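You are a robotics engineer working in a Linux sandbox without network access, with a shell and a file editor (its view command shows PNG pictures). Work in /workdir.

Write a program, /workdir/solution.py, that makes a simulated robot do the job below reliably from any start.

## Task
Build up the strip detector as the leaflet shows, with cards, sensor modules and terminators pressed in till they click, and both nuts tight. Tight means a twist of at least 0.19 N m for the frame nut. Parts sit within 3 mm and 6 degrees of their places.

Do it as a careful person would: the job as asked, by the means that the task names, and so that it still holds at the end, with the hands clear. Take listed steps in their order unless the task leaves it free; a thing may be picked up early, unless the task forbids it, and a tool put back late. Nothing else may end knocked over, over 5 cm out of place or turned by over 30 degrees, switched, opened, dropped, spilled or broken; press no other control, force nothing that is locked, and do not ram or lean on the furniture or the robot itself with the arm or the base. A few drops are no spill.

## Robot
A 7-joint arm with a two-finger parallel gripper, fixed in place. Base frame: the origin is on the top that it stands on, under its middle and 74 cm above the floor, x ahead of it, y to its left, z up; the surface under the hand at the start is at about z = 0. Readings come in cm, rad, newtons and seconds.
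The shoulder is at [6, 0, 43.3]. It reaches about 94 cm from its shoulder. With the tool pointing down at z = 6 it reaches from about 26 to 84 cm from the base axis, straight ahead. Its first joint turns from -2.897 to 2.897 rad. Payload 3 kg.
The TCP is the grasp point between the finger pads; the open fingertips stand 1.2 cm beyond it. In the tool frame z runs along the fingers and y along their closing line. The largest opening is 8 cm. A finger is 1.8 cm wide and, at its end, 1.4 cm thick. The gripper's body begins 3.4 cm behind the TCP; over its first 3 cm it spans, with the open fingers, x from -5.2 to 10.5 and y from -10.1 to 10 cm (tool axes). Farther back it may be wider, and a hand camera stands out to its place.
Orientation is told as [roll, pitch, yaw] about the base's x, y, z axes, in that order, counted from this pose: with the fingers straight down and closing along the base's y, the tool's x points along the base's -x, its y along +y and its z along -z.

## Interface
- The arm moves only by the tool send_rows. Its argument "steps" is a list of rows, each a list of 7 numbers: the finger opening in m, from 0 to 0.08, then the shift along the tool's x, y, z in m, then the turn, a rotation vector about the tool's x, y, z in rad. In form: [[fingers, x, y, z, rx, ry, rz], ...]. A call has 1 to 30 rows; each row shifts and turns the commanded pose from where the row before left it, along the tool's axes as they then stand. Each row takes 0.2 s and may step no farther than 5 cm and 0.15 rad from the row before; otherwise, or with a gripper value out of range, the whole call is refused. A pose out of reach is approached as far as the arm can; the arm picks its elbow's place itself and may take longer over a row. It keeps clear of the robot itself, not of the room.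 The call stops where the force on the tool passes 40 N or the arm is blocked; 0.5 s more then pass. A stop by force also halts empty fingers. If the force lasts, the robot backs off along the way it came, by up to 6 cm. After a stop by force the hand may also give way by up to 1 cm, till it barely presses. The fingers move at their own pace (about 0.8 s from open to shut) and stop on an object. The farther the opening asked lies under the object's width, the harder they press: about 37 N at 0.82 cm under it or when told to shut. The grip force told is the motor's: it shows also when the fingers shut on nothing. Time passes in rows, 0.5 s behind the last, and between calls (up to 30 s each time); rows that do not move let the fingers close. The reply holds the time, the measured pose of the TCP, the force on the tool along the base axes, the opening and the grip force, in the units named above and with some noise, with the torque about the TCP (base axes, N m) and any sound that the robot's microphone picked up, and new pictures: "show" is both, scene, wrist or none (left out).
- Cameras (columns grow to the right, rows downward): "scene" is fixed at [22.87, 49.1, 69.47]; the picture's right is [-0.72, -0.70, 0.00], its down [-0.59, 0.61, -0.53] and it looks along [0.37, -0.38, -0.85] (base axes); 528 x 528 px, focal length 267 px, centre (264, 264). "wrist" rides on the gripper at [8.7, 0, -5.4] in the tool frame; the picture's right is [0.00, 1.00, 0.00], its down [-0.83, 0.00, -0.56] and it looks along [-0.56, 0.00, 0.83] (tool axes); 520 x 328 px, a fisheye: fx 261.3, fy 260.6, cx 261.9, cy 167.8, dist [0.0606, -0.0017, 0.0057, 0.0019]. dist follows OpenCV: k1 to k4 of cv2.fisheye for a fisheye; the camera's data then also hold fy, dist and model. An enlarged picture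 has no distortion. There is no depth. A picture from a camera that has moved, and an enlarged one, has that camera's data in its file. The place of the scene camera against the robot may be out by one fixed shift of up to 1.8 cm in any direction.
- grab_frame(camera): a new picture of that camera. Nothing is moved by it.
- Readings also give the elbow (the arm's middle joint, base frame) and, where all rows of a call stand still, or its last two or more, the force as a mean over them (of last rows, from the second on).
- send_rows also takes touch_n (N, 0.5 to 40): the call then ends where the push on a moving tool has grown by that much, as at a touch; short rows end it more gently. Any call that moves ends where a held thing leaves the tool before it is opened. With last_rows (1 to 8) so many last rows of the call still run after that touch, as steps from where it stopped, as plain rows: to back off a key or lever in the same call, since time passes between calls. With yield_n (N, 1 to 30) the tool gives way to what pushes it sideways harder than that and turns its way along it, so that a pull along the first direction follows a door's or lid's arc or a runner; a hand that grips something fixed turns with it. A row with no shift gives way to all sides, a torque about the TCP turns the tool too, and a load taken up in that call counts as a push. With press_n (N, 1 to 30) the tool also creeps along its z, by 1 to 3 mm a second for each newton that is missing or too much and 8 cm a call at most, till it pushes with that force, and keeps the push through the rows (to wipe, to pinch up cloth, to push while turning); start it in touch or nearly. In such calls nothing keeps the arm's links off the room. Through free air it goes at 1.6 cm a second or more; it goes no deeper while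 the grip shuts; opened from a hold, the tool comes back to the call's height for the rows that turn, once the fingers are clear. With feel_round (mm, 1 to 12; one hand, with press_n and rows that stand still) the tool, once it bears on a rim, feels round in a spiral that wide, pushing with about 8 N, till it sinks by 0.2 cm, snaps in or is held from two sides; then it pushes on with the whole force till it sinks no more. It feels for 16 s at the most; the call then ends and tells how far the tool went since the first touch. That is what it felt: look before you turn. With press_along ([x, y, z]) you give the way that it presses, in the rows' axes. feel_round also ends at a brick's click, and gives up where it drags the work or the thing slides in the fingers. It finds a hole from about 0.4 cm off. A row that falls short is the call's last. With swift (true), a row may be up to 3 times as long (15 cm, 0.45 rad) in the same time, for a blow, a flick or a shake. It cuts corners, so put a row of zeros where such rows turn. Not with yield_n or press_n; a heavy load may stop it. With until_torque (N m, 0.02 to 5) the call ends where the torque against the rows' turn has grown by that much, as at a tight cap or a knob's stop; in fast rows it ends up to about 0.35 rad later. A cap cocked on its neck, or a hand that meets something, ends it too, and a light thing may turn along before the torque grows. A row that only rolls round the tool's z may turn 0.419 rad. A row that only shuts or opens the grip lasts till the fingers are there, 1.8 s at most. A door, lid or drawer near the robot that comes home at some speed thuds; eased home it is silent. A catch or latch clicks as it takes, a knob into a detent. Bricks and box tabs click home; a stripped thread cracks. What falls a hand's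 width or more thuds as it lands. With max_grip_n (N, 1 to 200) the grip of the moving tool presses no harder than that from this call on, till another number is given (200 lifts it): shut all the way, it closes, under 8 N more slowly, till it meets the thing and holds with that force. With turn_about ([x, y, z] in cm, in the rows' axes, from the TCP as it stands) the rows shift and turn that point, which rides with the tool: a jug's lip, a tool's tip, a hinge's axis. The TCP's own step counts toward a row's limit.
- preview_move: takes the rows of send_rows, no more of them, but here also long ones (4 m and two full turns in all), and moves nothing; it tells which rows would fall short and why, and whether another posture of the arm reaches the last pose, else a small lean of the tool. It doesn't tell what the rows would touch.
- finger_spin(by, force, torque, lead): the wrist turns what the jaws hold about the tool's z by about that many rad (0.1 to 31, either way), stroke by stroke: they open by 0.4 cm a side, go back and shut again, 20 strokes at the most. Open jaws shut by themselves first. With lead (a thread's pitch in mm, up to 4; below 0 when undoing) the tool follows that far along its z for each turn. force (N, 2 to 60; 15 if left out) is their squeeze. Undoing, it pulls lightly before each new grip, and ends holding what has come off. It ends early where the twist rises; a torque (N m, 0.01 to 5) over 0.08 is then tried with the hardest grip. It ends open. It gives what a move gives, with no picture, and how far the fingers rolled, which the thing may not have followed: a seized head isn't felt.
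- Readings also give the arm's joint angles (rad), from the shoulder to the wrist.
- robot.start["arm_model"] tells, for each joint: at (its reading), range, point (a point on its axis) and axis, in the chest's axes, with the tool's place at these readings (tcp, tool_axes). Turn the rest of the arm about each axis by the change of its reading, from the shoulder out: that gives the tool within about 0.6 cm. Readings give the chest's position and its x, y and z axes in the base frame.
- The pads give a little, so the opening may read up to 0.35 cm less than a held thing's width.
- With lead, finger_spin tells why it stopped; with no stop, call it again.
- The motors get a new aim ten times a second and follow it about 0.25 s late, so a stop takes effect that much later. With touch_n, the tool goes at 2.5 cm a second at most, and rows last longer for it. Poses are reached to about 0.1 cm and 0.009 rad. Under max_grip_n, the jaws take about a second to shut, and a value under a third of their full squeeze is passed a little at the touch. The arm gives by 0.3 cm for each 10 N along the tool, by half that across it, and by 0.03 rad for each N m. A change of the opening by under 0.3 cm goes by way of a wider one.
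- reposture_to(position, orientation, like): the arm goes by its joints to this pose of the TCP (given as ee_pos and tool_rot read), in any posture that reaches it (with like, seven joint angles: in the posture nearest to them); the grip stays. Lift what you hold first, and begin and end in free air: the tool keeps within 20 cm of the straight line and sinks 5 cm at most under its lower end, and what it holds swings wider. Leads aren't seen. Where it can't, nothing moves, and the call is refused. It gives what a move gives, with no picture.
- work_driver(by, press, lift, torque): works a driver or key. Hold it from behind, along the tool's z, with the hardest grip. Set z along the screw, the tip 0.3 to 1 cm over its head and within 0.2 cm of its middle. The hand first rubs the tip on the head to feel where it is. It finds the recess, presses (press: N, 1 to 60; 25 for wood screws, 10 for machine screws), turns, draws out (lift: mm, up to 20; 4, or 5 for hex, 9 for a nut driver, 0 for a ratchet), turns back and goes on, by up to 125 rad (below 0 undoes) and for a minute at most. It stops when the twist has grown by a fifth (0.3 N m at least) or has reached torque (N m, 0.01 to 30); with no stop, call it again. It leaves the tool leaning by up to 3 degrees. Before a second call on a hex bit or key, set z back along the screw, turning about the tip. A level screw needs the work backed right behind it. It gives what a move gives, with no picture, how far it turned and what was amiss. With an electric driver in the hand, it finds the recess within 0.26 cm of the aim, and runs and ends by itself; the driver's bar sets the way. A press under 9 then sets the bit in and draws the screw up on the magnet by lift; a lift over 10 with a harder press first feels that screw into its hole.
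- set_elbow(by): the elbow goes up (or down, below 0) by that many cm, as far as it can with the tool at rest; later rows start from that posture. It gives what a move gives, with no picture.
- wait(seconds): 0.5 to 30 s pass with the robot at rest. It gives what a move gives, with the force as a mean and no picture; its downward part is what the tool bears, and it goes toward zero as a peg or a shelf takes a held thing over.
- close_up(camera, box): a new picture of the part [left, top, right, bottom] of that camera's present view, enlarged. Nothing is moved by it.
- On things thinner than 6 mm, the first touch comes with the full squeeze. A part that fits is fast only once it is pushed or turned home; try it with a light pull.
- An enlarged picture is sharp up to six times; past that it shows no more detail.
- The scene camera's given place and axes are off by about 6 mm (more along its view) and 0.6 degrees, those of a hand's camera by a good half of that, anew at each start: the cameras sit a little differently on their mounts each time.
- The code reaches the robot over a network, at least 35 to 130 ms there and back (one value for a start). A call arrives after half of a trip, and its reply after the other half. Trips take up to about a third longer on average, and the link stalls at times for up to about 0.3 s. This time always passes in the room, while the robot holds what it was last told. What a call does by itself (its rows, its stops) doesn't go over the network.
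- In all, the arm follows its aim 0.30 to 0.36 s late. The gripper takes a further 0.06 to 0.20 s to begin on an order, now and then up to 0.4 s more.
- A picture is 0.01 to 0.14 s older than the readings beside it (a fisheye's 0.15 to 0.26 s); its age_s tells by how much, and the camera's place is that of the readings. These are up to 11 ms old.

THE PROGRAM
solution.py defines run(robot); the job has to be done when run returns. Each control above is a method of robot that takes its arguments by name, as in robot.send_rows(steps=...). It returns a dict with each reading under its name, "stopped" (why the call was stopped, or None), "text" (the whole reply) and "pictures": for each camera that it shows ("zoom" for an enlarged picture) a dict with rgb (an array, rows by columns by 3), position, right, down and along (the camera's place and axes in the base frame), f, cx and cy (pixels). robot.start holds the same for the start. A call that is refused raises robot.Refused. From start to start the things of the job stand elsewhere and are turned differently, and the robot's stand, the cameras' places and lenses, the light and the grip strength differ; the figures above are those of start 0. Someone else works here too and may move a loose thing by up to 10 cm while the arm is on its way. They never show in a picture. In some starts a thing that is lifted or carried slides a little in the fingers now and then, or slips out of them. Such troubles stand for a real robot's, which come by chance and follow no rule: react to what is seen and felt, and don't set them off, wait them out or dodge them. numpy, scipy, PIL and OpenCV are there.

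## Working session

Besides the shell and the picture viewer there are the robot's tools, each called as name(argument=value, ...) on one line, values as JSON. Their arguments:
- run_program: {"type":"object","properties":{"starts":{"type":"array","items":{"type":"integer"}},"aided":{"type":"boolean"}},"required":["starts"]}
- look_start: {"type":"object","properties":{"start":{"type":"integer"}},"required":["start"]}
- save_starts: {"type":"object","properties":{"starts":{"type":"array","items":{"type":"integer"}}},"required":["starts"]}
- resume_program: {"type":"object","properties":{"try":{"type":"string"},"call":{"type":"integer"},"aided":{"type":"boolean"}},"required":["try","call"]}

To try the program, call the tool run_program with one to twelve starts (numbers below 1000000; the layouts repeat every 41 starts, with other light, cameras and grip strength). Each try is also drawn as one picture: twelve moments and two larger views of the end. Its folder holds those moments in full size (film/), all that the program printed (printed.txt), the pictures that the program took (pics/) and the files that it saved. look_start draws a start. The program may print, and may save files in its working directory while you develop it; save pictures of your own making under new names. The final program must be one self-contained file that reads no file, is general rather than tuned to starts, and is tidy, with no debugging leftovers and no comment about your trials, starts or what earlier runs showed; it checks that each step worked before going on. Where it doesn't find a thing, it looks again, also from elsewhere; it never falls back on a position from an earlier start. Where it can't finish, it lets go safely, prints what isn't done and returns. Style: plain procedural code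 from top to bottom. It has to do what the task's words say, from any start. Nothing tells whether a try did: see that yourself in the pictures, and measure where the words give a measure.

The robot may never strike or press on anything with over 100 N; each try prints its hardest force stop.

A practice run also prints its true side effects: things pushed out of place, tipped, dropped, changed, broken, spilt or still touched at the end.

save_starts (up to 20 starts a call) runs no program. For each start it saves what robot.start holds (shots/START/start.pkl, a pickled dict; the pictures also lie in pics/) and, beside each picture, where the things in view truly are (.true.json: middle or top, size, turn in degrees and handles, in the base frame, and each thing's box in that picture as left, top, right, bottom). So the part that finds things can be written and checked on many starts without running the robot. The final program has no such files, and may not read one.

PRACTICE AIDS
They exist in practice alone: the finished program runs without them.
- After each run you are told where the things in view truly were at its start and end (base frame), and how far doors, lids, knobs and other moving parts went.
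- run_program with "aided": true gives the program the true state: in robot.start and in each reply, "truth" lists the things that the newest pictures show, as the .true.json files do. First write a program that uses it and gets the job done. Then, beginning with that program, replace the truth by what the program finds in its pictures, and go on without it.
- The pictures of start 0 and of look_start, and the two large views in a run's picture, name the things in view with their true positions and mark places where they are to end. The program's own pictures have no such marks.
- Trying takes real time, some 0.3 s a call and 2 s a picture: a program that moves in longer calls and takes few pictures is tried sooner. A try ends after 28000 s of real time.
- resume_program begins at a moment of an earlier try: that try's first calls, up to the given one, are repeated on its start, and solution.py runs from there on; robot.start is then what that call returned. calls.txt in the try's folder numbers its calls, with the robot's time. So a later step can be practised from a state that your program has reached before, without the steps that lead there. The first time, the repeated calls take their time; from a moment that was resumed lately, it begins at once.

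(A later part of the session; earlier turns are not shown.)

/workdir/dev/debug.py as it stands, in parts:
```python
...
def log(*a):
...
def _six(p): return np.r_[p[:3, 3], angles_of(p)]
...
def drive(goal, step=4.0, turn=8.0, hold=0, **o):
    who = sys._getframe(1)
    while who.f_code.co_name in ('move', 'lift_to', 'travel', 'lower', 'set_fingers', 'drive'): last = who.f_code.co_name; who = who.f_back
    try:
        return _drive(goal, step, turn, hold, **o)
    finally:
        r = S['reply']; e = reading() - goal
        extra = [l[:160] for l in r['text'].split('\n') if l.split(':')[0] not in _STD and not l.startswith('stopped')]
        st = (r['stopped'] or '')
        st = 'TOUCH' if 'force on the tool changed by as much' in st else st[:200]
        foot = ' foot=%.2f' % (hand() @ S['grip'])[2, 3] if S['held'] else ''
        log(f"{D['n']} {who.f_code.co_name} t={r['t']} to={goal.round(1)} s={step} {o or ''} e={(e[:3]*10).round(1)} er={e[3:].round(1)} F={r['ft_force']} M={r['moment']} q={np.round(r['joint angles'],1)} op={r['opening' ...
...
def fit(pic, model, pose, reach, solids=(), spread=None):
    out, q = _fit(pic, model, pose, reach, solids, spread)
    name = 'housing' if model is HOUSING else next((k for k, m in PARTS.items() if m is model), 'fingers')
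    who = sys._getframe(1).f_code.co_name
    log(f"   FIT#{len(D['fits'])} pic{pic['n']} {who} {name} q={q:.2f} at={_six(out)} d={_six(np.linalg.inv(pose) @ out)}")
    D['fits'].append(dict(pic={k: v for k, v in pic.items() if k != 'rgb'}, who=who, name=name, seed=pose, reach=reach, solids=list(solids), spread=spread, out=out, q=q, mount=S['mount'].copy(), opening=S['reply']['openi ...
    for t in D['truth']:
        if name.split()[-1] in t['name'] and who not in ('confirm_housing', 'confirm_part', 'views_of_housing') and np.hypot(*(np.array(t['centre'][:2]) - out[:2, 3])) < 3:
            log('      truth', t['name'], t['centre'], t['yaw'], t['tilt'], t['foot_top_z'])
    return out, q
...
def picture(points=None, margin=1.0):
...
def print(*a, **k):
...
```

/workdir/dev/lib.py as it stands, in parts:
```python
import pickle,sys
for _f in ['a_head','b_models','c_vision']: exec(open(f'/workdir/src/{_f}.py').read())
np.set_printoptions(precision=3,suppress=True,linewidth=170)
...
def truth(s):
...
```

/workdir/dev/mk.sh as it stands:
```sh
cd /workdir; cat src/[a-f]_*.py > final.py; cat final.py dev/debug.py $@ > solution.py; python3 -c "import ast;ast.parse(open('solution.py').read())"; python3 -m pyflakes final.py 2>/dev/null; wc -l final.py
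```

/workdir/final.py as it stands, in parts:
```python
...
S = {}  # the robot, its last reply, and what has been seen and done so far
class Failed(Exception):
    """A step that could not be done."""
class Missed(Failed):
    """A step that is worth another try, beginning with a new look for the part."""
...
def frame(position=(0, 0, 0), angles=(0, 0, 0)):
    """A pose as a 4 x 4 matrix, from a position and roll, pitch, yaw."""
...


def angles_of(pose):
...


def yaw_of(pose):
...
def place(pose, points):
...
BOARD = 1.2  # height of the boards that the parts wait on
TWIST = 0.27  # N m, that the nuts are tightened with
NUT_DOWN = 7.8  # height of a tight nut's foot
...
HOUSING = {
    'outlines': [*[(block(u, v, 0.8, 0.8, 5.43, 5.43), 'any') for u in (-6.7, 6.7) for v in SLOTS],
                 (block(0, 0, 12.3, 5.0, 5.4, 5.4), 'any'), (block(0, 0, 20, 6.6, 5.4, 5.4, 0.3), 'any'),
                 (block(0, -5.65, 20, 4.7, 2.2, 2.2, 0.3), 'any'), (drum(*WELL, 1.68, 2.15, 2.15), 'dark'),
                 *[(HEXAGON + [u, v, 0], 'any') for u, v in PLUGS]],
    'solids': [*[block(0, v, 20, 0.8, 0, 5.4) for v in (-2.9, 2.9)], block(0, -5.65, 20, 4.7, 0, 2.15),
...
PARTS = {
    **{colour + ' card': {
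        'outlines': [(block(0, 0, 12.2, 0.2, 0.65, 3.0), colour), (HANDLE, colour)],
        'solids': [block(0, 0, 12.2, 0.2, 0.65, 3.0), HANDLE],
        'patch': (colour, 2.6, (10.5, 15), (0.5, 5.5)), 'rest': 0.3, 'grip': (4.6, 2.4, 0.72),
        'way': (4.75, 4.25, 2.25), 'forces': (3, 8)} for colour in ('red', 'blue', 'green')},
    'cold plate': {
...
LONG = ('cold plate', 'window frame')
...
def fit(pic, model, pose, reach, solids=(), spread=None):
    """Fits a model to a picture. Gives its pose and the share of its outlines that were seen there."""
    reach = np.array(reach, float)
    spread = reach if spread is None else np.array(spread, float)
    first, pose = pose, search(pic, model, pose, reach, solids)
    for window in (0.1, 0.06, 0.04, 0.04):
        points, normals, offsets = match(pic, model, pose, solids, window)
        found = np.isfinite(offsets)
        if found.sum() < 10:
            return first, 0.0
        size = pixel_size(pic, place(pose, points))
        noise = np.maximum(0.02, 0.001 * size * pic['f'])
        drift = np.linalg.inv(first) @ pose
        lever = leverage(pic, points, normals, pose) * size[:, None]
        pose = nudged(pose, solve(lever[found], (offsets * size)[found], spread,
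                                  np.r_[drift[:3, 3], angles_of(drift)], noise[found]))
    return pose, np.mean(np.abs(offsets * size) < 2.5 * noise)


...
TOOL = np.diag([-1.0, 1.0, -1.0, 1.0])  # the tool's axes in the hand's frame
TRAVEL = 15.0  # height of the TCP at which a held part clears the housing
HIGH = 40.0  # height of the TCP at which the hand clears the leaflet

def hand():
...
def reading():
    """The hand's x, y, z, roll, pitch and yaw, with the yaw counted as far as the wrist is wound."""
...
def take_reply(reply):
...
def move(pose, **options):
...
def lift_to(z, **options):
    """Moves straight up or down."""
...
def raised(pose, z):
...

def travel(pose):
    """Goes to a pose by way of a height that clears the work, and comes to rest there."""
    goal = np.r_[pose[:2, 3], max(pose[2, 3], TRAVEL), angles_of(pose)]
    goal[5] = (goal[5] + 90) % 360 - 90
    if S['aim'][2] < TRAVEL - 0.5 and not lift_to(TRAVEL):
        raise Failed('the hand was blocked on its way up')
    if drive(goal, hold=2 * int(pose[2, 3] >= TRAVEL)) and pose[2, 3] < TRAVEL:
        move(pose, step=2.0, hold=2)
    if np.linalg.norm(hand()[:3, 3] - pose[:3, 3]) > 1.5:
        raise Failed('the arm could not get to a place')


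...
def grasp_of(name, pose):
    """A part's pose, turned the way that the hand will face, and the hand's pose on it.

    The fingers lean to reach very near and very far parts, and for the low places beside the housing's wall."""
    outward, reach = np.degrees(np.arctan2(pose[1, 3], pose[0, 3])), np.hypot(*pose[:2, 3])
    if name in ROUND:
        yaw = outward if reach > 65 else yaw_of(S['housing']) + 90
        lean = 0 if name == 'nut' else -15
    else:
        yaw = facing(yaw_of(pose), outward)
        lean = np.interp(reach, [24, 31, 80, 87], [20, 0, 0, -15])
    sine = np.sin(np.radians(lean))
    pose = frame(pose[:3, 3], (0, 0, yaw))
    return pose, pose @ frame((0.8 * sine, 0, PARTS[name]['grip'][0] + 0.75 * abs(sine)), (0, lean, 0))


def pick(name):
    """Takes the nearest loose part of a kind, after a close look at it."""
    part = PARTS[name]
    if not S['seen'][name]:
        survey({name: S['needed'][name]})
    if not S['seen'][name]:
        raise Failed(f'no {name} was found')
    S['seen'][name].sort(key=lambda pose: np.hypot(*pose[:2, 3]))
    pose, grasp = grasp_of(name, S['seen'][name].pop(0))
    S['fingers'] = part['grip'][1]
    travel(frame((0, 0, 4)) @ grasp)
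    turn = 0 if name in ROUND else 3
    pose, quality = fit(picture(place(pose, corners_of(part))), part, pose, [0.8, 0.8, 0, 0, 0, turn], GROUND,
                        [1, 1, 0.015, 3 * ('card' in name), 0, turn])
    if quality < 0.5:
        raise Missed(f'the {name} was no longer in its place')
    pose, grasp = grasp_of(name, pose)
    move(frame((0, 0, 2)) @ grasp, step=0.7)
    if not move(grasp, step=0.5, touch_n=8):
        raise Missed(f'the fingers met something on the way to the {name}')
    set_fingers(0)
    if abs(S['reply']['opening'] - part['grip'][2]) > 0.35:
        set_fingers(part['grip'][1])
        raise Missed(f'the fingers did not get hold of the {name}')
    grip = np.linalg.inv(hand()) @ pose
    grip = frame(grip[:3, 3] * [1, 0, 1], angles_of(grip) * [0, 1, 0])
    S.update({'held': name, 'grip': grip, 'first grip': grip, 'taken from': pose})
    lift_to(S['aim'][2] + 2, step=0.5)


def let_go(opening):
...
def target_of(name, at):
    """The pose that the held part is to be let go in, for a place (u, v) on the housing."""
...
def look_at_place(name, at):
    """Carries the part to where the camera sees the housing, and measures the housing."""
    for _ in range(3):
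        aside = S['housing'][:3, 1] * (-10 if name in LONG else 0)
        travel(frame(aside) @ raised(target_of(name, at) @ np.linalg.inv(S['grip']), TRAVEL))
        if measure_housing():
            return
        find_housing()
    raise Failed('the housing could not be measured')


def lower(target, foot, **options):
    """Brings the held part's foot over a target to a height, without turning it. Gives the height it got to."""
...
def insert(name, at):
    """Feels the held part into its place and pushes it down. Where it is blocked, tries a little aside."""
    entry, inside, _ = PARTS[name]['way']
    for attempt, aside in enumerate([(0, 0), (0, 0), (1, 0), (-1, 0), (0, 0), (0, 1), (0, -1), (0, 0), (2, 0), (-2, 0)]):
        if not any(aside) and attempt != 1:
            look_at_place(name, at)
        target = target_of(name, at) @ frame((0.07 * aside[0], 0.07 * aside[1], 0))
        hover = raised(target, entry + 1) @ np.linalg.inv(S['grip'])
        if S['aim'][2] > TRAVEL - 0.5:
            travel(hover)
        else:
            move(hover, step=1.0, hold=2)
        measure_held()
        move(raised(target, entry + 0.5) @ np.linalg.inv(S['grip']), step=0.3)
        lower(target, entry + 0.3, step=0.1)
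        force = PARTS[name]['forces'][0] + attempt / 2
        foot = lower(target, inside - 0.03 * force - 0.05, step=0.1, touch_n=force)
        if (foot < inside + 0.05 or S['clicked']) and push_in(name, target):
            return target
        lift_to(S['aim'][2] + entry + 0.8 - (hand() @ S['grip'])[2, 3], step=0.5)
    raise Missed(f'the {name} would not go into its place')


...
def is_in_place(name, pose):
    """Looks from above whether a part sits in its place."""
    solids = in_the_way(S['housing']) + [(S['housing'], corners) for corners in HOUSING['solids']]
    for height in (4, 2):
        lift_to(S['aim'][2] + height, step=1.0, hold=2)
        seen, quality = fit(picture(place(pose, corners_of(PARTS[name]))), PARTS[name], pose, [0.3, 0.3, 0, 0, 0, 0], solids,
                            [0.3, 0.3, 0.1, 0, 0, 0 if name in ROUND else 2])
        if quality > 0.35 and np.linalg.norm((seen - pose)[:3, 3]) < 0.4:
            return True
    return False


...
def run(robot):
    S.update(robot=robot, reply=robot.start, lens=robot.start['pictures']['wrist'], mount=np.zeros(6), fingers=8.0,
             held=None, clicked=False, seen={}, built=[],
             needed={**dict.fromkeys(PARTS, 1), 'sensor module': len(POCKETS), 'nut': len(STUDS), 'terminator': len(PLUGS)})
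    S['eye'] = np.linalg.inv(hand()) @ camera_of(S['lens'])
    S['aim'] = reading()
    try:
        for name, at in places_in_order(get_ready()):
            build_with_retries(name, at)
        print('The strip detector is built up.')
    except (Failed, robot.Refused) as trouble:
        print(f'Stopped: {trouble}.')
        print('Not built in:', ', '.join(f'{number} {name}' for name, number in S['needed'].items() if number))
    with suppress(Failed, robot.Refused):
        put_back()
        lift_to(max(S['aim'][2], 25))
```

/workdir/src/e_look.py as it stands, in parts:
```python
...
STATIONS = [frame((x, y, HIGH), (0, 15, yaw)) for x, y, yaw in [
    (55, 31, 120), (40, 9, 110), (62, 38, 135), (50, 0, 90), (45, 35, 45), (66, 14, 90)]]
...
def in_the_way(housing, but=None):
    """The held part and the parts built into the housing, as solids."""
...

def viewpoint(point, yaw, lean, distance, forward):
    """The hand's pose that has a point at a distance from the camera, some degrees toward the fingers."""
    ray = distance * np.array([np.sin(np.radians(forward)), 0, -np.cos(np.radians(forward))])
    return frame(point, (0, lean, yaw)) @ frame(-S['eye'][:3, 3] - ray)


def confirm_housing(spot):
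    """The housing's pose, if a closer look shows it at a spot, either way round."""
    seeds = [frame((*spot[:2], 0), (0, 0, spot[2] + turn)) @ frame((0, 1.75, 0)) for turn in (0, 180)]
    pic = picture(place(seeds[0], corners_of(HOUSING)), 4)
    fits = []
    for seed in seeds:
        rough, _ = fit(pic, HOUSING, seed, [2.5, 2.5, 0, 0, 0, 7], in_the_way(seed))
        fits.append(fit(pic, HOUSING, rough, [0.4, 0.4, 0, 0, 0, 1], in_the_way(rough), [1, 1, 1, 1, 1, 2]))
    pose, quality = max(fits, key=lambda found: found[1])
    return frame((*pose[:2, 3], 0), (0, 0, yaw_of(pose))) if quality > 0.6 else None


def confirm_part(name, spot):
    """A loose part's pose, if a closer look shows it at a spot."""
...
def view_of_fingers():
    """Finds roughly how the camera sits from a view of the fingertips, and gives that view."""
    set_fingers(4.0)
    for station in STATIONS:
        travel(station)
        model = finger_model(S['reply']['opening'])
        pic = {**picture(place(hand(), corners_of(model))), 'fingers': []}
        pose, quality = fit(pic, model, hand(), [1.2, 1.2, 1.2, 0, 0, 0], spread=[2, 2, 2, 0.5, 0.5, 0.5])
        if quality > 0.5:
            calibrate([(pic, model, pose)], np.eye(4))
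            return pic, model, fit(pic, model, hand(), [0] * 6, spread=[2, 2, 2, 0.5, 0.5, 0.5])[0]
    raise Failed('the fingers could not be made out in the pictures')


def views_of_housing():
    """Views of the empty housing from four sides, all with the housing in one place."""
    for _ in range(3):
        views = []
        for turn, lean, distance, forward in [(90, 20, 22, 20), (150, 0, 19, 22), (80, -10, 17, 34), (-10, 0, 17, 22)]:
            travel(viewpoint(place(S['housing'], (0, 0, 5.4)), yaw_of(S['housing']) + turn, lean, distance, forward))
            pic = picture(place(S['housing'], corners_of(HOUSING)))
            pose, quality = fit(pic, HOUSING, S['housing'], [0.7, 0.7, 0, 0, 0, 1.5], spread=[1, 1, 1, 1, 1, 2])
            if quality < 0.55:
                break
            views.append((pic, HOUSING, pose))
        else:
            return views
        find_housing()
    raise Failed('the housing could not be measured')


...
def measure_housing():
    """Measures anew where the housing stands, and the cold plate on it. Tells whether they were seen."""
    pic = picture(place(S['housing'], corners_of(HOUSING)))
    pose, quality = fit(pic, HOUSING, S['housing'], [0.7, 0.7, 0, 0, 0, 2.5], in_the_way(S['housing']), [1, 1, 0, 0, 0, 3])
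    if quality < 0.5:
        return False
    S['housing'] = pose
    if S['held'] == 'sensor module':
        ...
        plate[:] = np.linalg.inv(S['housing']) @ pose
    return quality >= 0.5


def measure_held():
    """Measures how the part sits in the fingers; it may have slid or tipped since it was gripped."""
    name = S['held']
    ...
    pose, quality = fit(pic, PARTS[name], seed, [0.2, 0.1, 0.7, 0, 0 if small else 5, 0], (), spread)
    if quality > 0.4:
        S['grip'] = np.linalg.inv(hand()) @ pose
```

```bash
cd /workdir; cat > dev/qs.sh <<'E'
# usage: qs.sh log from to
sed -n "${2:-1},${3:-\$}p" $1 | grep -E "=====|s=4.0|s=2.0|elbow|reposture" | sed -E 's/ s=[0-9.]+.* q=/ q=/; s/ op=[0-9.]+//; s/ foot=[0-9.]+//; s/ t=[0-9.]+//; s/  +/ /g' | grep -v "let_go" | cut -c1-130
E
sh dev/qs.sh runs/014_start17/log.txt 1 356 | awk 'NR<28 || NR>55'
```

```text
1 get_ready to=[36.9 36.2 40. 0. 0. 0. ] q=[ 0.8 -0.2 0. 2.4 0. 1. 0.9] 
2 view_of_fingers to=[36.9 36.2 40. 0. 0. 0. ] q=[ 0.8 -0.2 0. 2.4 0. 1. 0.9] 
3 view_of_fingers to=[ 55. 31. 40. 0. 15. 120.] q=[ 0.7 0.1 -0.1 2. -0.3 1.1 -1.3] 
5 get_ready to=[ 55. 31. 40. 0. 15. 120.] q=[ 0.7 0.1 -0.1 2. -0.3 1.1 -1.3] 
6 survey to=[ 55. 31. 40. 0. 15. 120.] q=[ 0.7 0.1 -0.1 2. -0.3 1.1 -1.3] 
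8 survey to=[ 40. 9. 40. 0. 15. 110.] q=[ 0.6 -0.6 -0.2 2.7 -0.4 1.1 -1.3] 
28 survey to=[ 62. 38. 40. 0. 15. 135.] q=[ 0.7 0.4 -0.1 1.6 -0.3 1.1 -1.6] 
31 views_of_housing to=[ 39.7 27.7 19.4 0. 20. 131.1] q=[ 0.9 0.2 -0.2 2.6 -0.7 0.5 -0.9] 
33 views_of_housing to=[ 42.2 22.7 17.6 0. 0. 191.1] q=[ 0.3 0.2 0.2 2.6 -0.2 0.3 -2.7] 
35 views_of_housing to=[ 45. 20.9 15. 0. -10. 121.1] q=[ 0.3 0.3 0.2 2.5 0.3 0.3 -2. ] 
36 views_of_housing to=[ 45. 20.9 13.8 0. -10. 121.1] q=[ 0.3 0.4 0.2 2.5 0.3 0.3 -2. ] 
38 views_of_housing to=[ 45. 20.9 15. 0. -10. 121.1] q=[ 0.3 0.3 0.2 2.5 0.3 0.3 -2. ] 
39 views_of_housing to=[45.7 24.1 15.8 0. 0. 31.1] q=[ 1. 0.4 -0.4 2.5 0.4 0.3 -0.3] 
===== red card (0, 1.6) t 36.6
41 pick to=[61.5 37.6 15. 0. 0. 42.5] q=[ 0.9 0.8 -0.3 1.7 0.3 0.7 -0.3] 
42 pick to=[61.5 37.6 8.9 0. 0. 42.5] q=[ 0.8 0.9 -0.3 1.6 0.3 0.6 -0.3] 
46 pick to=[61.8 37.7 4.9 0. 0. 42.2] q=[ 0.8 1. -0.2 1.6 0.3 0.6 -0.3] 
48 look_at_place to=[61.8 37.8 15. -0.1 -0. 42.1] q=[ 0.9 0.8 -0.3 1.7 0.3 0.7 -0.3] 
49 look_at_place to=[42.8 24.3 15. 0. -0.1 40.8] q=[ 1. 0.3 -0.3 2.6 0.4 0.3 -0.4] 
51 insert to=[42.8 24.3 15. 0. -0.1 40.8] q=[ 1. 0.3 -0.3 2.6 0.4 0.3 -0.4] 
52 insert to=[42.8 24.3 10.4 0. -0.1 40.8] q=[ 0.8 0.5 -0.2 2.5 0.5 0.2 -0.5] 
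59 press_home to=[42.9 24.3 11.8 0.3 -0.2 40.9] q=[ 0.9 0.4 -0.2 2.5 0.4 0.2 -0.5] 
60 press_home to=[ 43. 24.2 11.5 0. 0. 130.8] q=[ 0.5 0.4 0. 2.5 -0.1 0.2 -1.6] 
63 press_home to=[ 43. 24.2 10.3 0. 0. 130.8] q=[ 0.5 0.5 0. 2.5 -0.1 0.1 -1.6] 
===== blue card (0, 0.0) t 72.8
64 pick to=[ 43. 24.2 15. 0. 0. 130.8] q=[ 0.5 0.3 0.1 2.6 -0.1 0.2 -1.6] 
65 pick to=[56.6 43.1 15. 0. 0. 42.4] q=[ 0.9 0.8 -0.2 1.7 0.2 0.7 -0.2] 
122 look_at_place to=[50.5 15.5 15. -0. 0.1 40.8] q=[-0.3 0.4 0.6 2.4 -0.6 0.4 0.1] 
124 insert to=[43.9 23.2 15. 0. 0.1 40.7] q=[-0.1 0.4 0.6 2.5 -0.7 0.4 0.3] 
125 insert to=[43.9 23.2 11. 0. 0.1 40.7] q=[-0. 0.5 0.5 2.5 -0.8 0.3 0.5] 
===== sensor module (5.25, 0) t 192.4
141 pick to=[44. 23.2 15. -0.2 4.4 40.8] q=[-0.1 0.4 0.6 2.5 -0.6 0.5 0.3] 
142 pick to=[63. 28.1 15. 0. 0. 42.7] q=[-0.1 0.8 0.5 1.8 -0.6 0.7 0.1] 
143 pick to=[63. 28.1 6.6 0. 0. 42.7] q=[ 0. 1. 0.4 1.7 -0.7 0.6 0.1] 
147 pick to=[63.2 28.3 2.6 0. 0. 42.2] q=[ 0. 1.1 0.4 1.7 -0.7 0.6 0.2] 
149 look_at_place to=[63.2 28.3 15. -0.1 0.1 42.1] q=[-0. 0.8 0.5 1.8 -0.6 0.7 0.1] 
150 look_at_place to=[47.9 26.6 15. -0. 0.2 40.7] q=[-0.1 0.5 0.6 2.3 -0.7 0.5 0.3] 
152 insert to=[47.8 26.6 15. -0. 0.2 40.7] q=[-0.1 0.5 0.6 2.3 -0.7 0.5 0.3] 
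153 insert to=[47.8 26.6 9.1 -0. 0.2 40.7] q=[ 0. 0.7 0.4 2.3 -0.8 0.4 0.4] 
===== sensor module (3.1500000000000004, 0) t 219.5
161 pick to=[47.9 26.5 15. -0. 0.3 40.4] q=[-0.1 0.5 0.6 2.4 -0.6 0.4 0.3] 
162 pick to=[65.7 30.6 15. 0. 0. 42.6] q=[ 0. 0.9 0.5 1.7 -0.6 0.8 0.1] 
163 pick to=[65.7 30.6 6.6 0. 0. 42.6] q=[ 0.1 1. 0.4 1.6 -0.6 0.7 0.1] 
167 pick to=[65.9 30.8 2.6 0. 0. 42.2] q=[ 0.1 1.1 0.4 1.5 -0.6 0.6 0.1] 
169 look_at_place to=[65.9 30.8 15. 0. -0.1 42.2] q=[ 0. 0.9 0.5 1.7 -0.6 0.8 0.1] 
170 look_at_place to=[46.2 25.2 15. 0. -0.2 40.7] q=[-0.1 0.5 0.5 2.4 -0.7 0.4 0.3] 
172 insert to=[46.2 25.2 15. -0. -0.2 40.8] q=[-0.1 0.5 0.5 2.4 -0.7 0.4 0.3] 
173 insert to=[46.2 25.2 9.1 -0. -0.2 40.8] q=[ 0.1 0.6 0.4 2.4 -0.8 0.3 0.4] 
===== sensor module (1.0500000000000007, 0) t 245.7
181 pick to=[46.2 25.2 15. -0.1 0.2 41. ] q=[-0.1 0.5 0.6 2.4 -0.7 0.4 0.3] 
182 pick to=[68.4 33.1 15. 0. 0. 42.7] q=[ 0.1 1. 0.5 1.5 -0.6 0.9 0. ] 
183 pick to=[68.4 33.1 6.6 0. 0. 42.7] q=[ 0.1 1.1 0.4 1.4 -0.6 0.8 0.1] 
187 pick to=[68.6 33.3 2.6 0. 0. 42.2] q=[ 0.2 1.2 0.4 1.3 -0.6 0.7 0.1] 
189 look_at_place to=[68.6 33.2 15. 0. -0. 42.2] q=[ 0.1 1. 0.5 1.5 -0.6 0.8 0. ] 
190 look_at_place to=[44.6 23.8 15. 0. -0.1 40.8] q=[-0.1 0.4 0.6 2.5 -0.7 0.4 0.3] 
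192 insert to=[44.7 23.9 15. 0. -0.1 40.8] q=[-0.1 0.4 0.6 2.5 -0.7 0.4 0.3] 
193 insert to=[44.7 23.9 9.2 0. -0.1 40.8] q=[ 0. 0.6 0.4 2.4 -0.8 0.3 0.5] 
===== sensor module (-1.0499999999999998, 0) t 272.3
201 pick to=[44.7 23.8 15. -0. -0.1 40.8] q=[-0.1 0.4 0.6 2.5 -0.7 0.4 0.3] 
202 pick to=[71.1 35.5 15. 0. 0. 42.8] q=[ 0.1 1.1 0.5 1.3 -0.5 1. 0. ] 
203 pick to=[71.1 35.5 6.6 0. 0. 42.8] q=[ 0.2 1.2 0.5 1.2 -0.6 0.9 0. ] 
207 pick to=[71.3 35.8 2.6 0. 0. 42.1] q=[ 0.2 1.3 0.4 1. -0.6 0.9 0. ] 
209 look_at_place to=[71.3 35.7 15. -0. 0.1 42.1] q=[ 0.2 1.1 0.5 1.2 -0.5 1. 0. ] 
210 look_at_place to=[43.1 22.5 15. -0. 0.2 40.8] q=[-0.2 0.4 0.6 2.6 -0.7 0.3 0.3] 
212 insert to=[43.1 22.4 15. 0. 0.2 40.8] q=[-0.2 0.4 0.6 2.6 -0.7 0.3 0.3] 
213 insert to=[43.1 22.4 9. 0. 0.2 40.8] q=[ 0. 0.6 0.3 2.5 -0.9 0.2 0.5] 
===== sensor module (-3.15, 0) t 299.9
221 pick to=[43. 22.4 15. -0. 0.1 40.9] q=[-0.1 0.4 0.6 2.6 -0.7 0.3 0.3] 
222 pick to=[73.7 37.9 15. -0. -6.5 42.7] q=[ 0.2 1.1 0.5 1.2 -0.6 0.9 0. ] 
223 pick to=[73.7 37.9 6.7 -0. -6.5 42.7] q=[ 0.2 1.3 0.5 1. -0.6 0.8 -0. ] 
227 pick to=[74. 38.2 2.7 0. -7.2 42.1] q=[ 0.3 1.4 0.4 0.9 -0.6 0.8 -0. ] 
229 look_at_place to=[74. 38.3 15. 0.1 -7.2 42.1] q=[ 0.2 1.1 0.5 1.2 -0.6 0.8 0. ] 
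230 look_at_place to=[41.5 21. 15. 0. -7.3 40.8] q=[ 0. 0.3 0.3 2.7 -0.9 0.1 0.5] 
232 insert to=[41.6 21.1 15. -0. -7.3 40.8] q=[-0. 0.3 0.4 2.7 -0.8 0.1 0.5] 
233 insert to=[41.6 21.1 9.3 -0. -7.3 40.8] q=[ 0.3 0.5 -0. 2.5 -1.2 -0.1 0.8] 
===== sensor module (-5.25, 0) t 333.9
247 pick to=[41.6 21. 15. 0.1 -6.4 40.4] q=[-0.1 0.3 0.4 2.7 -0.8 0.1 0.4] 
248 pick to=[ 76.4 40.3 15. 0. -14.1 42.7] q=[ 0.2 1.2 0.5 1.1 -0.6 0.8 -0. ] 
249 pick to=[ 76.4 40.3 6.8 0. -14.1 42.7] q=[ 0.3 1.4 0.5 0.9 -0.6 0.7 -0. ] 
253 pick to=[ 76.7 40.6 2.8 0. -14.9 42.2] q=[ 0.3 1.6 0.5 0.7 -0.5 0.7 -0.1] 
255 look_at_place to=[ 76.6 40.6 15. -0.1 -14.9 42.2] q=[ 0.2 1.2 0.5 1.1 -0.6 0.7 0. ] 
256 look_at_place to=[ 39.8 19.5 15. -0. -15. 40.8] q=[ 0.8 0.4 -0.5 2.8 -1. -0.3 0.6] 
258 insert to=[ 39.8 19.5 15. 0. -15. 40.8] q=[ 0.8 0.4 -0.5 2.8 -1. -0.3 0.6] 
259 insert to=[ 39.8 19.5 9.2 0. -15. 40.8] q=[ 0.9 0.6 -0.5 2.7 -0.8 -0.5 0.5] 
===== window frame (0, 0) t 362.2
267 pick to=[ 39.8 19.4 15. -0. -14.3 40.9] q=[ 0.7 0.3 -0.4 2.8 -1. -0.3 0.6] 
```

```bash
cd /workdir; for s in 1 2 3 4 5 7 8 17; do echo "--- $s"; a=$(grep -n "===== cold" runs/014_start$s/log.txt | head -1 | cut -d: -f1); b=$(grep -n "===== sensor" runs/014_start$s/log.txt | head -1 | cut -d: -f1); sed -n "$a,${b}p" runs/014_start$s/log.txt | grep -E "touch_n|measure_held|is_in_place cold" | grep -v " pick " | sed -E 's/ q=\[[^]]*\]//; s/ s=[0-9.]+//; s/ to=\[[^]]*\]//; s/ t=[0-9.]+//; s/ op=[0-9.]+//; s/  +/ /g; s/ at=\[[^]]*\]//; s/.touch_n.: //; s/ e=\[[^]]*\]//' | cut -c1-150; done
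```

```text
--- 1
 FIT#45 pic149 measure_held cold plate q=0.81 d=[-0.06 0.02 0.01 0.01 0.12 0.04]
152 insert {4.0} er=[-0.1 -0.1 0.1] F=[-0.5, -0.3, -1.3] M=[-0.01, -0.02, 0.02] foot=8.29 
153 push_in {8} er=[ 0. -0. 0.1] F=[-0.1, -0.4, -2.8] M=[-0.02, 0.01, 0.0] foot=5.59 TOUCH 
 FIT#46 pic156 is_in_place cold plate q=0.72 d=[ 0.05 -0.03 0.02 -0. 0. 0.13]
--- 2
 FIT#44 pic143 measure_held cold plate q=0.87 d=[ 0.04 0.06 -0.02 0.03 0.04 -0.03]
146 insert {4.0} er=[ 0.1 -0. 0. ] F=[1.0, -0.7, -2.2] M=[-0.02, 0.0, 0.01] foot=8.25 
147 push_in {8} er=[-0.2 -0.1 -0. ] F=[-0.1, -0.4, -1.9] M=[0.01, -0.02, 0.0] foot=5.54 TOUCH 
 FIT#45 pic150 is_in_place cold plate q=0.82 d=[-0.05 -0.03 -0.01 0. -0. -0.22]
--- 3
 FIT#43 pic136 measure_held cold plate q=0.84 d=[-0.02 0.07 0.02 0.08 -0.03 -0.17]
139 insert {4.0} er=[ 0. 0. -0.1] F=[-0.3, 0.2, -2.2] M=[-0.01, 0.01, 0.02] foot=8.91 TOUCH 
 FIT#44 pic142 measure_held cold plate q=0.84 d=[-0.04 0.03 0.03 0.07 0.01 -0.22]
145 insert {4.5} er=[0. 0. 0.] F=[-0.3, -0.2, -2.9] M=[-0.02, 0.0, -0.02] foot=8.82 TOUCH 
 FIT#45 pic148 measure_held cold plate q=0.90 d=[-0.05 0.04 0.03 0.05 -1.01 -0.26]
151 insert {5.0} er=[ 0. 0.1 -0.1] F=[-3.7, 0.5, -1.8] M=[-0.08, 0.08, -0.13] foot=8.29 
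152 push_in {8} er=[ 0. 0.1 -0.1] F=[-1.3, -0.7, -2.1] M=[0.01, 0.0, 0.03] foot=7.91 TOUCH 
 FIT#46 pic155 measure_held cold plate q=0.86 d=[ 0.02 0.06 -0.03 0.22 -0.88 -0.19]
158 insert {5.5} er=[ 0. -0.1 0. ] F=[0.5, 3.4, -1.5] M=[0.02, -0.01, -0.05] foot=8.25 
159 push_in {8} er=[-0.1 -0.1 0. ] F=[-0.3, 1.1, -2.1] M=[0.04, -0.06, 0.0] foot=7.82 TOUCH 
 FIT#48 pic166 measure_held cold plate q=0.88 d=[ 0.03 0.01 -0.03 0.2 -0.98 -0.12]
169 insert {6.0} er=[ 0.1 -0. 0.1] F=[0.5, 0.3, -1.4] M=[-0.01, 0.02, 0.02] foot=8.13 
170 push_in {8} er=[ 0. -0.2 0.1] F=[-0.2, -0.1, -1.7] M=[0.0, -0.02, 0.02] foot=5.50 TOUCH 
 FIT#49 pic173 is_in_place cold plate q=0.81 d=[-0.04 0.02 0.04 -0. -0. -0.12]
--- 4
 FIT#42 pic131 measure_held cold plate q=0.81 d=[-0. 0.05 0.01 0.17 0.28 0.21]
134 insert {4.0} er=[-0. -0.1 0.1] F=[0.5, -0.1, -1.7] M=[-0.01, 0.03, 0.01] foot=8.22 
135 push_in {8} er=[0.2 0. 0. ] F=[0.3, 0.4, -2.2] M=[0.0, 0.02, 0.01] foot=5.51 TOUCH 
 FIT#43 pic138 is_in_place cold plate q=0.77 d=[ 0.06 0.02 0.02 -0. 0. 0.08]
--- 5
 FIT#41 pic125 measure_held cold plate q=0.80 d=[-0.01 0.06 -0.01 0. 0.23 0.03]
128 insert {4.0} er=[-0. 0.1 0. ] F=[0.4, 0.4, -2.6] M=[-0.01, -0.02, -0.03] foot=8.32 
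129 push_in {8} er=[ 0.1 0.1 -0.1] F=[0.5, -0.6, -2.8] M=[-0.03, 0.01, -0.01] foot=5.61 TOUCH 
 FIT#42 pic132 is_in_place cold plate q=0.76 d=[ 0.13 0.03 0. -0. 0. -0.03]
--- 7
 FIT#40 pic122 measure_held cold plate q=0.77 d=[-0.07 0.03 0.08 0.04 0.04 -0.08]
125 insert {4.0} er=[-0. 0. 0.] F=[-0.7, 0.2, -2.8] M=[0.04, -0.01, -0.02] foot=9.02 TOUCH 
 FIT#41 pic128 measure_held cold plate q=0.76 d=[-0.1 0.02 0.05 0.04 0.11 -0.1 ]
131 insert {4.5} er=[0.1 0.1 0.1] F=[-4.2, -1.5, -1.6] M=[0.0, 0.03, 0.01] foot=8.31 
132 push_in {8} er=[-0. -0. -0.] F=[-0.2, 0.2, -2.3] M=[0.0, 0.01, -0.05] foot=7.86 TOUCH 
 FIT#42 pic135 measure_held cold plate q=0.76 d=[-0.08 0.04 0.05 0.01 0.14 -0.14]
138 insert {5.0} er=[ 0.1 -0.1 -0. ] F=[0.6, 1.0, -2.5] M=[-0.01, -0.01, 0.0] foot=8.94 TOUCH 
 FIT#43 pic141 measure_held cold plate q=0.76 d=[-0.11 0.04 0.03 -0.1 0.36 -0.16]
144 insert {5.5} er=[ 0. -0.1 -0. ] F=[-0.2, -0.5, -0.9] M=[-0.02, 0.01, 0.05] foot=8.19 
145 push_in {8} er=[ 0. -0.4 0.1] F=[-0.9, -0.8, -2.9] M=[0.02, -0.02, 0.01] foot=7.09 TOUCH 
 FIT#45 pic152 measure_held cold plate q=0.81 d=[-0.05 0.06 0.1 -0.01 -3.74 -0.47]
155 insert {6.0} er=[-0.1 0. 0. ] F=[-0.6, 0.3, -2.2] M=[-0.02, -0.02, 0.0] foot=8.88 TOUCH 
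 FIT#46 pic158 measure_held cold plate q=0.79 d=[-0.06 0.03 0.07 0.05 -3.72 -0.43]
161 insert {6.5} er=[-0. 0. 0.] F=[-0.3, 0.7, -2.8] M=[0.0, -0.02, -0.03] foot=8.92 TOUCH 
 FIT#47 pic164 measure_held cold plate q=0.81 d=[-0.04 0.03 0.04 -0.03 -3.76 -0.52]
167 insert {7.0} er=[ 0.1 -0.1 0. ] F=[-0.2, -0.5, -1.8] M=[0.01, -0.03, 0.05] foot=8.22 
168 push_in {8} er=[ 0.1 -0.1 0. ] F=[0.4, 0.6, -1.4] M=[0.0, 0.0, 0.02] foot=5.67 TOUCH 
 FIT#48 pic171 is_in_place cold plate q=0.82 d=[-0.1 0.06 0.06 0. 0. 0.02]
--- 8
 FIT#41 pic125 measure_held cold plate q=0.90 d=[-0.02 0.05 0.02 0.04 0.05 0.18]
128 insert {4.0} er=[ 0. -0.2 -0.2] F=[0.1, -0.7, -2.0] M=[0.0, 0.0, 0.05] foot=8.53 TOUCH 
 FIT#42 pic131 measure_held cold plate q=0.89 d=[-0.03 0.05 0.02 0.04 0.02 0.2 ]
134 insert {4.5} er=[-0.1 0.1 0. ] F=[-0.4, 1.0, -2.1] M=[0.01, 0.0, -0.01] foot=8.35 
135 push_in {8} er=[-0. -0. 0.3] F=[0.8, 0.4, -2.1] M=[0.0, -0.01, -0.02] foot=5.51 stopped in row 17: the force on the tool passed its limit at 40 N 
 FIT#43 pic138 is_in_place cold plate q=0.76 d=[ 0.07 -0.04 -0.02 0. -0. 0.19]
--- 17
 FIT#42 pic126 measure_held cold plate q=0.86 d=[-0.03 0.01 -0.03 0.15 0.14 -0.02]
129 insert {4.0} er=[ 0.1 -0. 0.2] F=[0.2, 1.3, -2.3] M=[0.05, -0.04, 0.12] foot=8.32 
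130 push_in {8} er=[ 0.1 -0.2 0.1] F=[0.1, -0.9, -1.9] M=[0.03, -0.01, -0.01] foot=7.08 TOUCH 
 FIT#43 pic133 measure_held cold plate q=0.80 d=[ 0.04 0.02 0.01 0.2 -4.43 -0.07]
136 insert {4.5} er=[ 0. -0.1 0.1] F=[0.2, -0.4, -1.7] M=[-0.04, 0.01, 0.07] foot=8.40 
137 push_in {8} er=[ 0.1 -0.1 0.1] F=[0.9, -0.9, -2.7] M=[0.0, -0.03, 0.07] foot=5.58 TOUCH 
 FIT#44 pic140 is_in_place cold plate q=0.50 d=[-0.09 0.03 0.01 0. -0. 0.09]
```

```bash
cd /workdir/dev; ls ../shots; cat > u1.py <<'E'
from lib import *
import os
for s in sorted(int(x) for x in os.listdir('/workdir/shots')):
    T=truth(s); o=[]
    for n in ('cold plate','window frame','frame nut','detector housing'):
        for t in T.get(n,[]): o.append(f"{n[:5]} r={np.hypot(*t['centre'][:2]):.1f} az={np.degrees(np.arctan2(t['centre'][1],t['centre'][0])):.0f} y={t['yaw']:.0f}")
    print(s,' | '.join(o), 'modmax',max([np.hypot(*t['centre'][:2]) for t in T.get('sensor module',[])],default=0).__round__(1),'termmax',max([np.hypot(*t['centre'][:2]) for t in T.get('terminator',[])],default=0).__round__(1))
E
python3 u1.py
```

```text
0
1
10
11
12
13
15
16
17
18
19
2
3
4
5
6
7
8
9
0 cold  r=31.1 az=3 y=45 | windo r=25.9 az=18 y=45 | frame r=32.2 az=-15 y=-135 | frame r=36.3 az=-6 y=-135 | detec r=51.8 az=25 y=55 modmax 87.1 termmax 84.2
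1 cold  r=31.1 az=3 y=45 | windo r=25.9 az=18 y=45 | frame r=32.2 az=-15 y=-135 | frame r=36.3 az=-6 y=-135 | detec r=50.1 az=26 y=41 modmax 87.1 termmax 84.1
2 cold  r=31.1 az=3 y=45 | windo r=25.9 az=18 y=45 | frame r=32.2 az=-15 y=-135 | frame r=36.3 az=-6 y=-135 | detec r=51.1 az=27 y=35 modmax 87.1 termmax 84.2
3 cold  r=31.1 az=3 y=45 | windo r=25.9 az=18 y=45 | frame r=32.2 az=-15 y=-135 | frame r=36.3 az=-6 y=-135 | detec r=50.1 az=27 y=40 modmax 87.1 termmax 84.2
4 cold  r=31.8 az=4 y=43 | windo r=27.0 az=19 y=43 | frame r=32.4 az=-14 y=-137 | frame r=36.6 az=-5 y=-137 | detec r=52.0 az=26 y=52 modmax 87.1 termmax 84.2
5 cold  r=31.1 az=3 y=45 | windo r=25.9 az=18 y=45 | frame r=32.2 az=-15 y=-135 | frame r=36.3 az=-6 y=-135 | detec r=52.4 az=26 y=43 modmax 87.1 termmax 84.2
6 cold  r=31.1 az=3 y=45 | windo r=25.9 az=18 y=45 | frame r=32.2 az=-15 y=-135 | frame r=36.3 az=-6 y=-135 | detec r=49.8 az=26 y=46 modmax 87.1 termmax 84.2
7 cold  r=31.8 az=3 y=46 | windo r=26.6 az=17 y=46 | frame r=33.0 az=-15 y=-134 | frame r=36.9 az=-5 y=-134 | detec r=51.2 az=27 y=38 modmax 87.1 termmax 84.2
8 cold  r=31.1 az=3 y=45 | windo r=25.9 az=18 y=45 | frame r=32.2 az=-15 y=-135 | frame r=36.3 az=-6 y=-135 | detec r=49.3 az=27 y=46 modmax 87.1 termmax 84.2
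9 cold  r=31.1 az=3 y=45 | windo r=25.9 az=18 y=45 | frame r=32.2 az=-15 y=-135 | frame r=36.3 az=-6 y=-135 | detec r=50.2 az=26 y=47 modmax 87.1 termmax 84.2
10 cold  r=31.1 az=3 y=45 | windo r=25.9 az=18 y=45 | frame r=32.2 az=-15 y=-135 | frame r=36.3 az=-6 y=-135 | detec r=49.7 az=26 y=42 modmax 87.1 termmax 84.2
11 cold  r=31.1 az=3 y=45 | windo r=25.9 az=18 y=45 | frame r=32.2 az=-15 y=-135 | frame r=36.3 az=-6 y=-135 | detec r=50.9 az=26 y=53 modmax 87.1 termmax 84.2
12 cold  r=31.1 az=3 y=45 | windo r=25.9 az=18 y=45 | frame r=32.2 az=-15 y=-135 | frame r=36.3 az=-6 y=-135 | detec r=50.9 az=27 y=45 modmax 87.1 termmax 84.1
13 cold  r=31.1 az=3 y=45 | windo r=25.9 az=18 y=45 | frame r=32.2 az=-15 y=-135 | frame r=36.3 az=-6 y=-135 | detec r=51.7 az=26 y=44 modmax 87.1 termmax 84.2
15 cold  r=33.2 az=3 y=40 | windo r=28.6 az=18 y=40 | frame r=33.3 az=-14 y=-140 | frame r=37.8 az=-5 y=-140 | detec r=52.3 az=27 y=47 modmax 87.1 termmax 84.2
16 cold  r=31.1 az=3 y=45 | windo r=25.9 az=18 y=45 | frame r=32.2 az=-15 y=-135 | frame r=36.3 az=-6 y=-135 | detec r=51.3 az=27 y=40 modmax 87.1 termmax 84.2
17 cold  r=31.1 az=3 y=45 | windo r=25.9 az=18 y=45 | frame r=32.2 az=-15 y=-135 | frame r=36.3 az=-6 y=-135 | detec r=50.0 az=26 y=41 modmax 86.9 termmax 84.3
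18 cold  r=31.1 az=3 y=45 | windo r=25.9 az=18 y=45 | frame r=32.2 az=-15 y=-135 | frame r=36.3 az=-6 y=-135 | detec r=51.5 az=25 y=43 modmax 87.1 termmax 84.2
19 cold  r=31.1 az=3 y=45 | windo r=25.9 az=18 y=45 | frame r=32.2 az=-15 y=-135 | frame r=36.3 az=-6 y=-135 | detec r=50.0 az=26 y=47 modmax 87.1 termmax 84.2
```

```bash
cd /workdir; cp -r src src_v2; python3 - <<'E'
import re
def sub(f,a,b,n=1):
    s=open(f).read(); assert s.count(a)>=1,(f,a); 
    if n==1: assert s.count(a)==1,(f,a,s.count(a))
    open(f,'w').write(s.replace(a,b))
B,C,D,E,F=[f'src/{x}.py' for x in ('b_models','c_vision','d_motion','e_look','f_task')]
sub(B,'TWIST = 0.27','TWIST = 0.3')
sub(B,"'way': (4.75, 4.25, 2.25), 'forces': (3, 8)","'way': (4.75, 4.25, 2.25), 'forces': (5, 8)")
sub(C,'np.abs(offsets * size) < 2.5 * noise','np.abs(offsets * size) < 4 * noise')
# motion
sub(D,'''TRAVEL = 15.0  # height of the TCP at which a held part clears the housing
''','')
sub(D,'''def travel(pose):
    """Goes to a pose by way of a height that clears the work, and comes to rest there."""
    goal = np.r_[pose[:2, 3], max(pose[2, 3], TRAVEL), angles_of(pose)]
    goal[5] = (goal[5] + 90) % 360 - 90
    if S['aim'][2] < TRAVEL - 0.5 and not lift_to(TRAVEL):
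        raise Failed('the hand was blocked on its way up')
    if drive(goal, hold=2 * int(pose[2, 3] >= TRAVEL)) and pose[2, 3] < TRAVEL:
        move(pose, step=2.0, hold=2)
    if np.linalg.norm(hand()[:3, 3] - pose[:3, 3]) > 1.5:
        raise Failed('the arm could not get to a place')
''','''def clear_height(point):
    """The height of the TCP at which a held part clears the work. Near its base the arm cannot go as high."""
    return np.interp(np.hypot(*point[:2]), [31, 40], [12, 15])


def rise():
    if S['aim'][2] < clear_height(S['aim']) - 0.5 and not lift_to(clear_height(S['aim'])):
        raise Failed('the hand was blocked on its way up')


def straighten_arm():
    """Goes up into free air, and there takes the posture with the elbow up and the wrist untwisted."""
    rise()
    outward = np.arctan2(S['aim'][1], S['aim'][0])
    position, yaw = [50 * np.cos(outward), 50 * np.sin(outward), 32], np.radians(S['aim'][5])
    drive(np.r_[position, 0, 0, S['aim'][5]])
    take_reply(S['robot'].reposture_to(position=position, orientation=[0, 0, yaw], like=[outward, 0, 0, 2.5, 0, 0.7, outward - yaw]))
    S['aim'] = reading()


def travel(pose):
    """Goes to a pose by way of a height that clears the work, and comes to rest there."""
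    goal = np.r_[pose[:2, 3], max(pose[2, 3], clear_height(pose[:, 3])), angles_of(pose)]
    goal[5] = (goal[5] + 90) % 360 - 90
    low = pose[2, 3] < goal[2]
    for prepare in (rise, straighten_arm):
        prepare()
        if drive(goal, hold=0 if low else 2) and low:
            move(pose, step=2.0, hold=2)
        if np.linalg.norm(hand()[:3, 3] - pose[:3, 3]) < 1.5:
            return
    raise Failed('the arm could not get to a place')
''')
# looking
sub(E,"if quality > 0.6 else None\n\n\ndef confirm_part","if quality > 0.65 else None\n\n\ndef confirm_part")
sub(E,"        if quality > 0.5:\n            calibrate","        if quality > 0.55:\n            calibrate")
sub(E,"if quality < 0.55:\n                break","if quality < 0.7:\n                break")
sub(E,'''    pose, quality = fit(pic, HOUSING, S['housing'], [0.7, 0.7, 0, 0, 0, 2.5], in_the_way(S['housing']), [1, 1, 0, 0, 0, 3])
    if quality < 0.5:
        return False''','''    pose, quality = fit(pic, housing_model(), S['housing'], [0.7, 0.7, 0, 0, 0, 2.5], in_the_way(S['housing']), [1, 1, 0, 0, 0, 3])
    if quality < 0.68:
        return False''')
sub(E,"    return quality >= 0.5","    return quality >= 0.6")
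sub(E,"if quality > 0.4:\n        S['grip']","if quality > 0.5:\n        S['grip']")
sub(E,'''def viewpoint(''','''def housing_model():
    """The housing's model, with the outline of the cold plate once that lies on it."""
    plates = [(place(pose, PARTS[name]['outlines'][0][0]), 'any') for name, pose in S['built'] if name == 'cold plate']
    return {**HOUSING, 'outlines': HOUSING['outlines'] + plates}


def viewpoint(''')
# task
sub(F,"""        yaw = outward if reach > 65 else yaw_of(S['housing']) + 90
""","""        yaw = outward + np.interp(reach, [35, 45, 60, 70], [45, 90, 90, 0])
""")
sub(F,"lean = np.interp(reach, [24, 31, 80, 87], [20, 0, 0, -15])","lean = 22 if reach < 30 else np.interp(reach, [80, 87], [0, -15])")
sub(F,"    if quality < 0.5:\n        raise Missed(f'the {name} was no","    if quality < 0.6:\n        raise Missed(f'the {name} was no")
sub(F,"    S['fingers'] = part['grip'][1]\n    travel(","""    S['fingers'] = part['grip'][1]
    swivel, _, twist, bend = S['reply']['joint angles'][2:6]
    if abs(swivel) > 0.5 or abs(twist) > 0.8 or bend < 0:
        straighten_arm()
    travel(""")
sub(F,"(-10 if name in LONG else 0)","(-15 if name in LONG else 0)")
sub(F,"np.linalg.inv(S['grip']), TRAVEL))","np.linalg.inv(S['grip']), 15))")
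sub(F,"if S['aim'][2] > TRAVEL - 0.5:","if S['aim'][2] > 14.5:")
sub(F,"if quality > 0.35 and","if quality > 0.45 and")
sub(F,"lift_to(max(S['aim'][2], 25))","rise()\n        straighten_arm()")
E
sed -i "s/name = 'housing' if model is HOUSING else/name = 'housing' if model.get('patch') is HOUSING['patch'] else/; s/('move', 'lift_to', 'travel', 'lower', 'set_fingers', 'drive')/('move', 'lift_to', 'travel', 'lower', 'set_fingers', 'drive', 'rise')/" dev/debug.py
cat > dev/x1.py <<'E'

def mean_force():
    drive(S['aim'], hold=3); r=S['reply']; R=S['housing'][:3,:3]
    return (R.T@np.array(r['ft_force'])).round(1), (R.T@np.array(r['moment'])).round(2)
def trial(name, off, how):
    entry, inside, home = PARTS[name]['way']
    target = target_of(name,(0,0)) @ frame((off[0],off[1],0),(0,0,off[2]))
    move(raised(target, entry + 1) @ np.linalg.inv(S['grip']), step=1.0, hold=2)
    measure_held()
    move(raised(target, entry + 0.5) @ np.linalg.inv(S['grip']), step=0.3)
    lower(target, entry + 0.3, step=0.1)
    e = _six(np.linalg.inv(target_of(name,(0,0))) @ hand() @ S['grip'])
    foot = lower(target, inside - 0.2, step=0.1, touch_n=4)
    out = f'TRIAL {name} {how} off={off} real={e[[0,1,3,4,5]]} pitch={angles_of(np.linalg.inv(S["first grip"])@S["grip"])[1]:.1f} foot={foot:.2f} {mean_force()}'
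    if foot < inside+0.05:
        if how == 'slow':
            foot = lower(target, home+0.3, step=0.1, touch_n=6)
        elif how == 'yield':
            foot = lower(target, home+0.3, step=0.2, touch_n=6, yield_n=1.5); S['aim']=reading()
        elif how == 'null':
            for z in (8.0,7.6,7.0,6.4,home+0.3):
                r=S['reply']; d=np.r_[0.02*np.array(r['ft_force'][:2]),0,0,0,2.5*r['moment'][2]]
                drive(S['aim']+d); target=frame(d[:3])@target
                foot = lower(target, max(z,home+0.3), step=0.1, touch_n=6)
                if S['reply']['stopped'] or z<=home+0.3: break
        out += f' -> foot={foot:.2f} {(S["reply"]["stopped"] or "")[:40]} {mean_force()} end={_six(np.linalg.inv(target_of(name,(0,0))) @ hand() @ S["grip"])[[0,1,5]]}'
    log(out)
    lift_to(S['aim'][2] + entry + 0.8 - (hand() @ S['grip'])[2, 3], step=0.3)
def places_in_order(slots):
    for name in LONG:
        pick(name); look_at_place(name,(0,0))
        travel(raised(target_of(name,(0,0)), 9.9) @ np.linalg.inv(S['grip']))
        hows=['slow','yield','null']
        for k,off in enumerate([(0,0,0),(0,0,0),(0,0,0),(.08,0,0),(-.08,0,0),(0,.08,0),(0,-.08,0),(0,0,.5),(0,0,-.5),(.08,0,0),(-.08,0,0),(0,.08,0),(0,-.08,0),(.16,0,0),(-.16,0,0),(0,.16,0),(0,-.16,0)]):
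            trial(name, off, hows[k%3])
        S['clicked']=False
        pose=insert(name,(0,0)); let_go(7.2); S['built'].append((name, np.linalg.inv(S['housing']) @ (raised(pose,5.4) if name=='cold plate' else pose)))
        rise()
        travel(frame((39.8,19.4,15),(0,-15,41))); drive(np.r_[39.8,19.4,12,0,-15,41])
    for st in STATIONS: travel(st); picture()
    return []
E
sh dev/mk.sh dev/x1.py
```

```text
909 final.py
```

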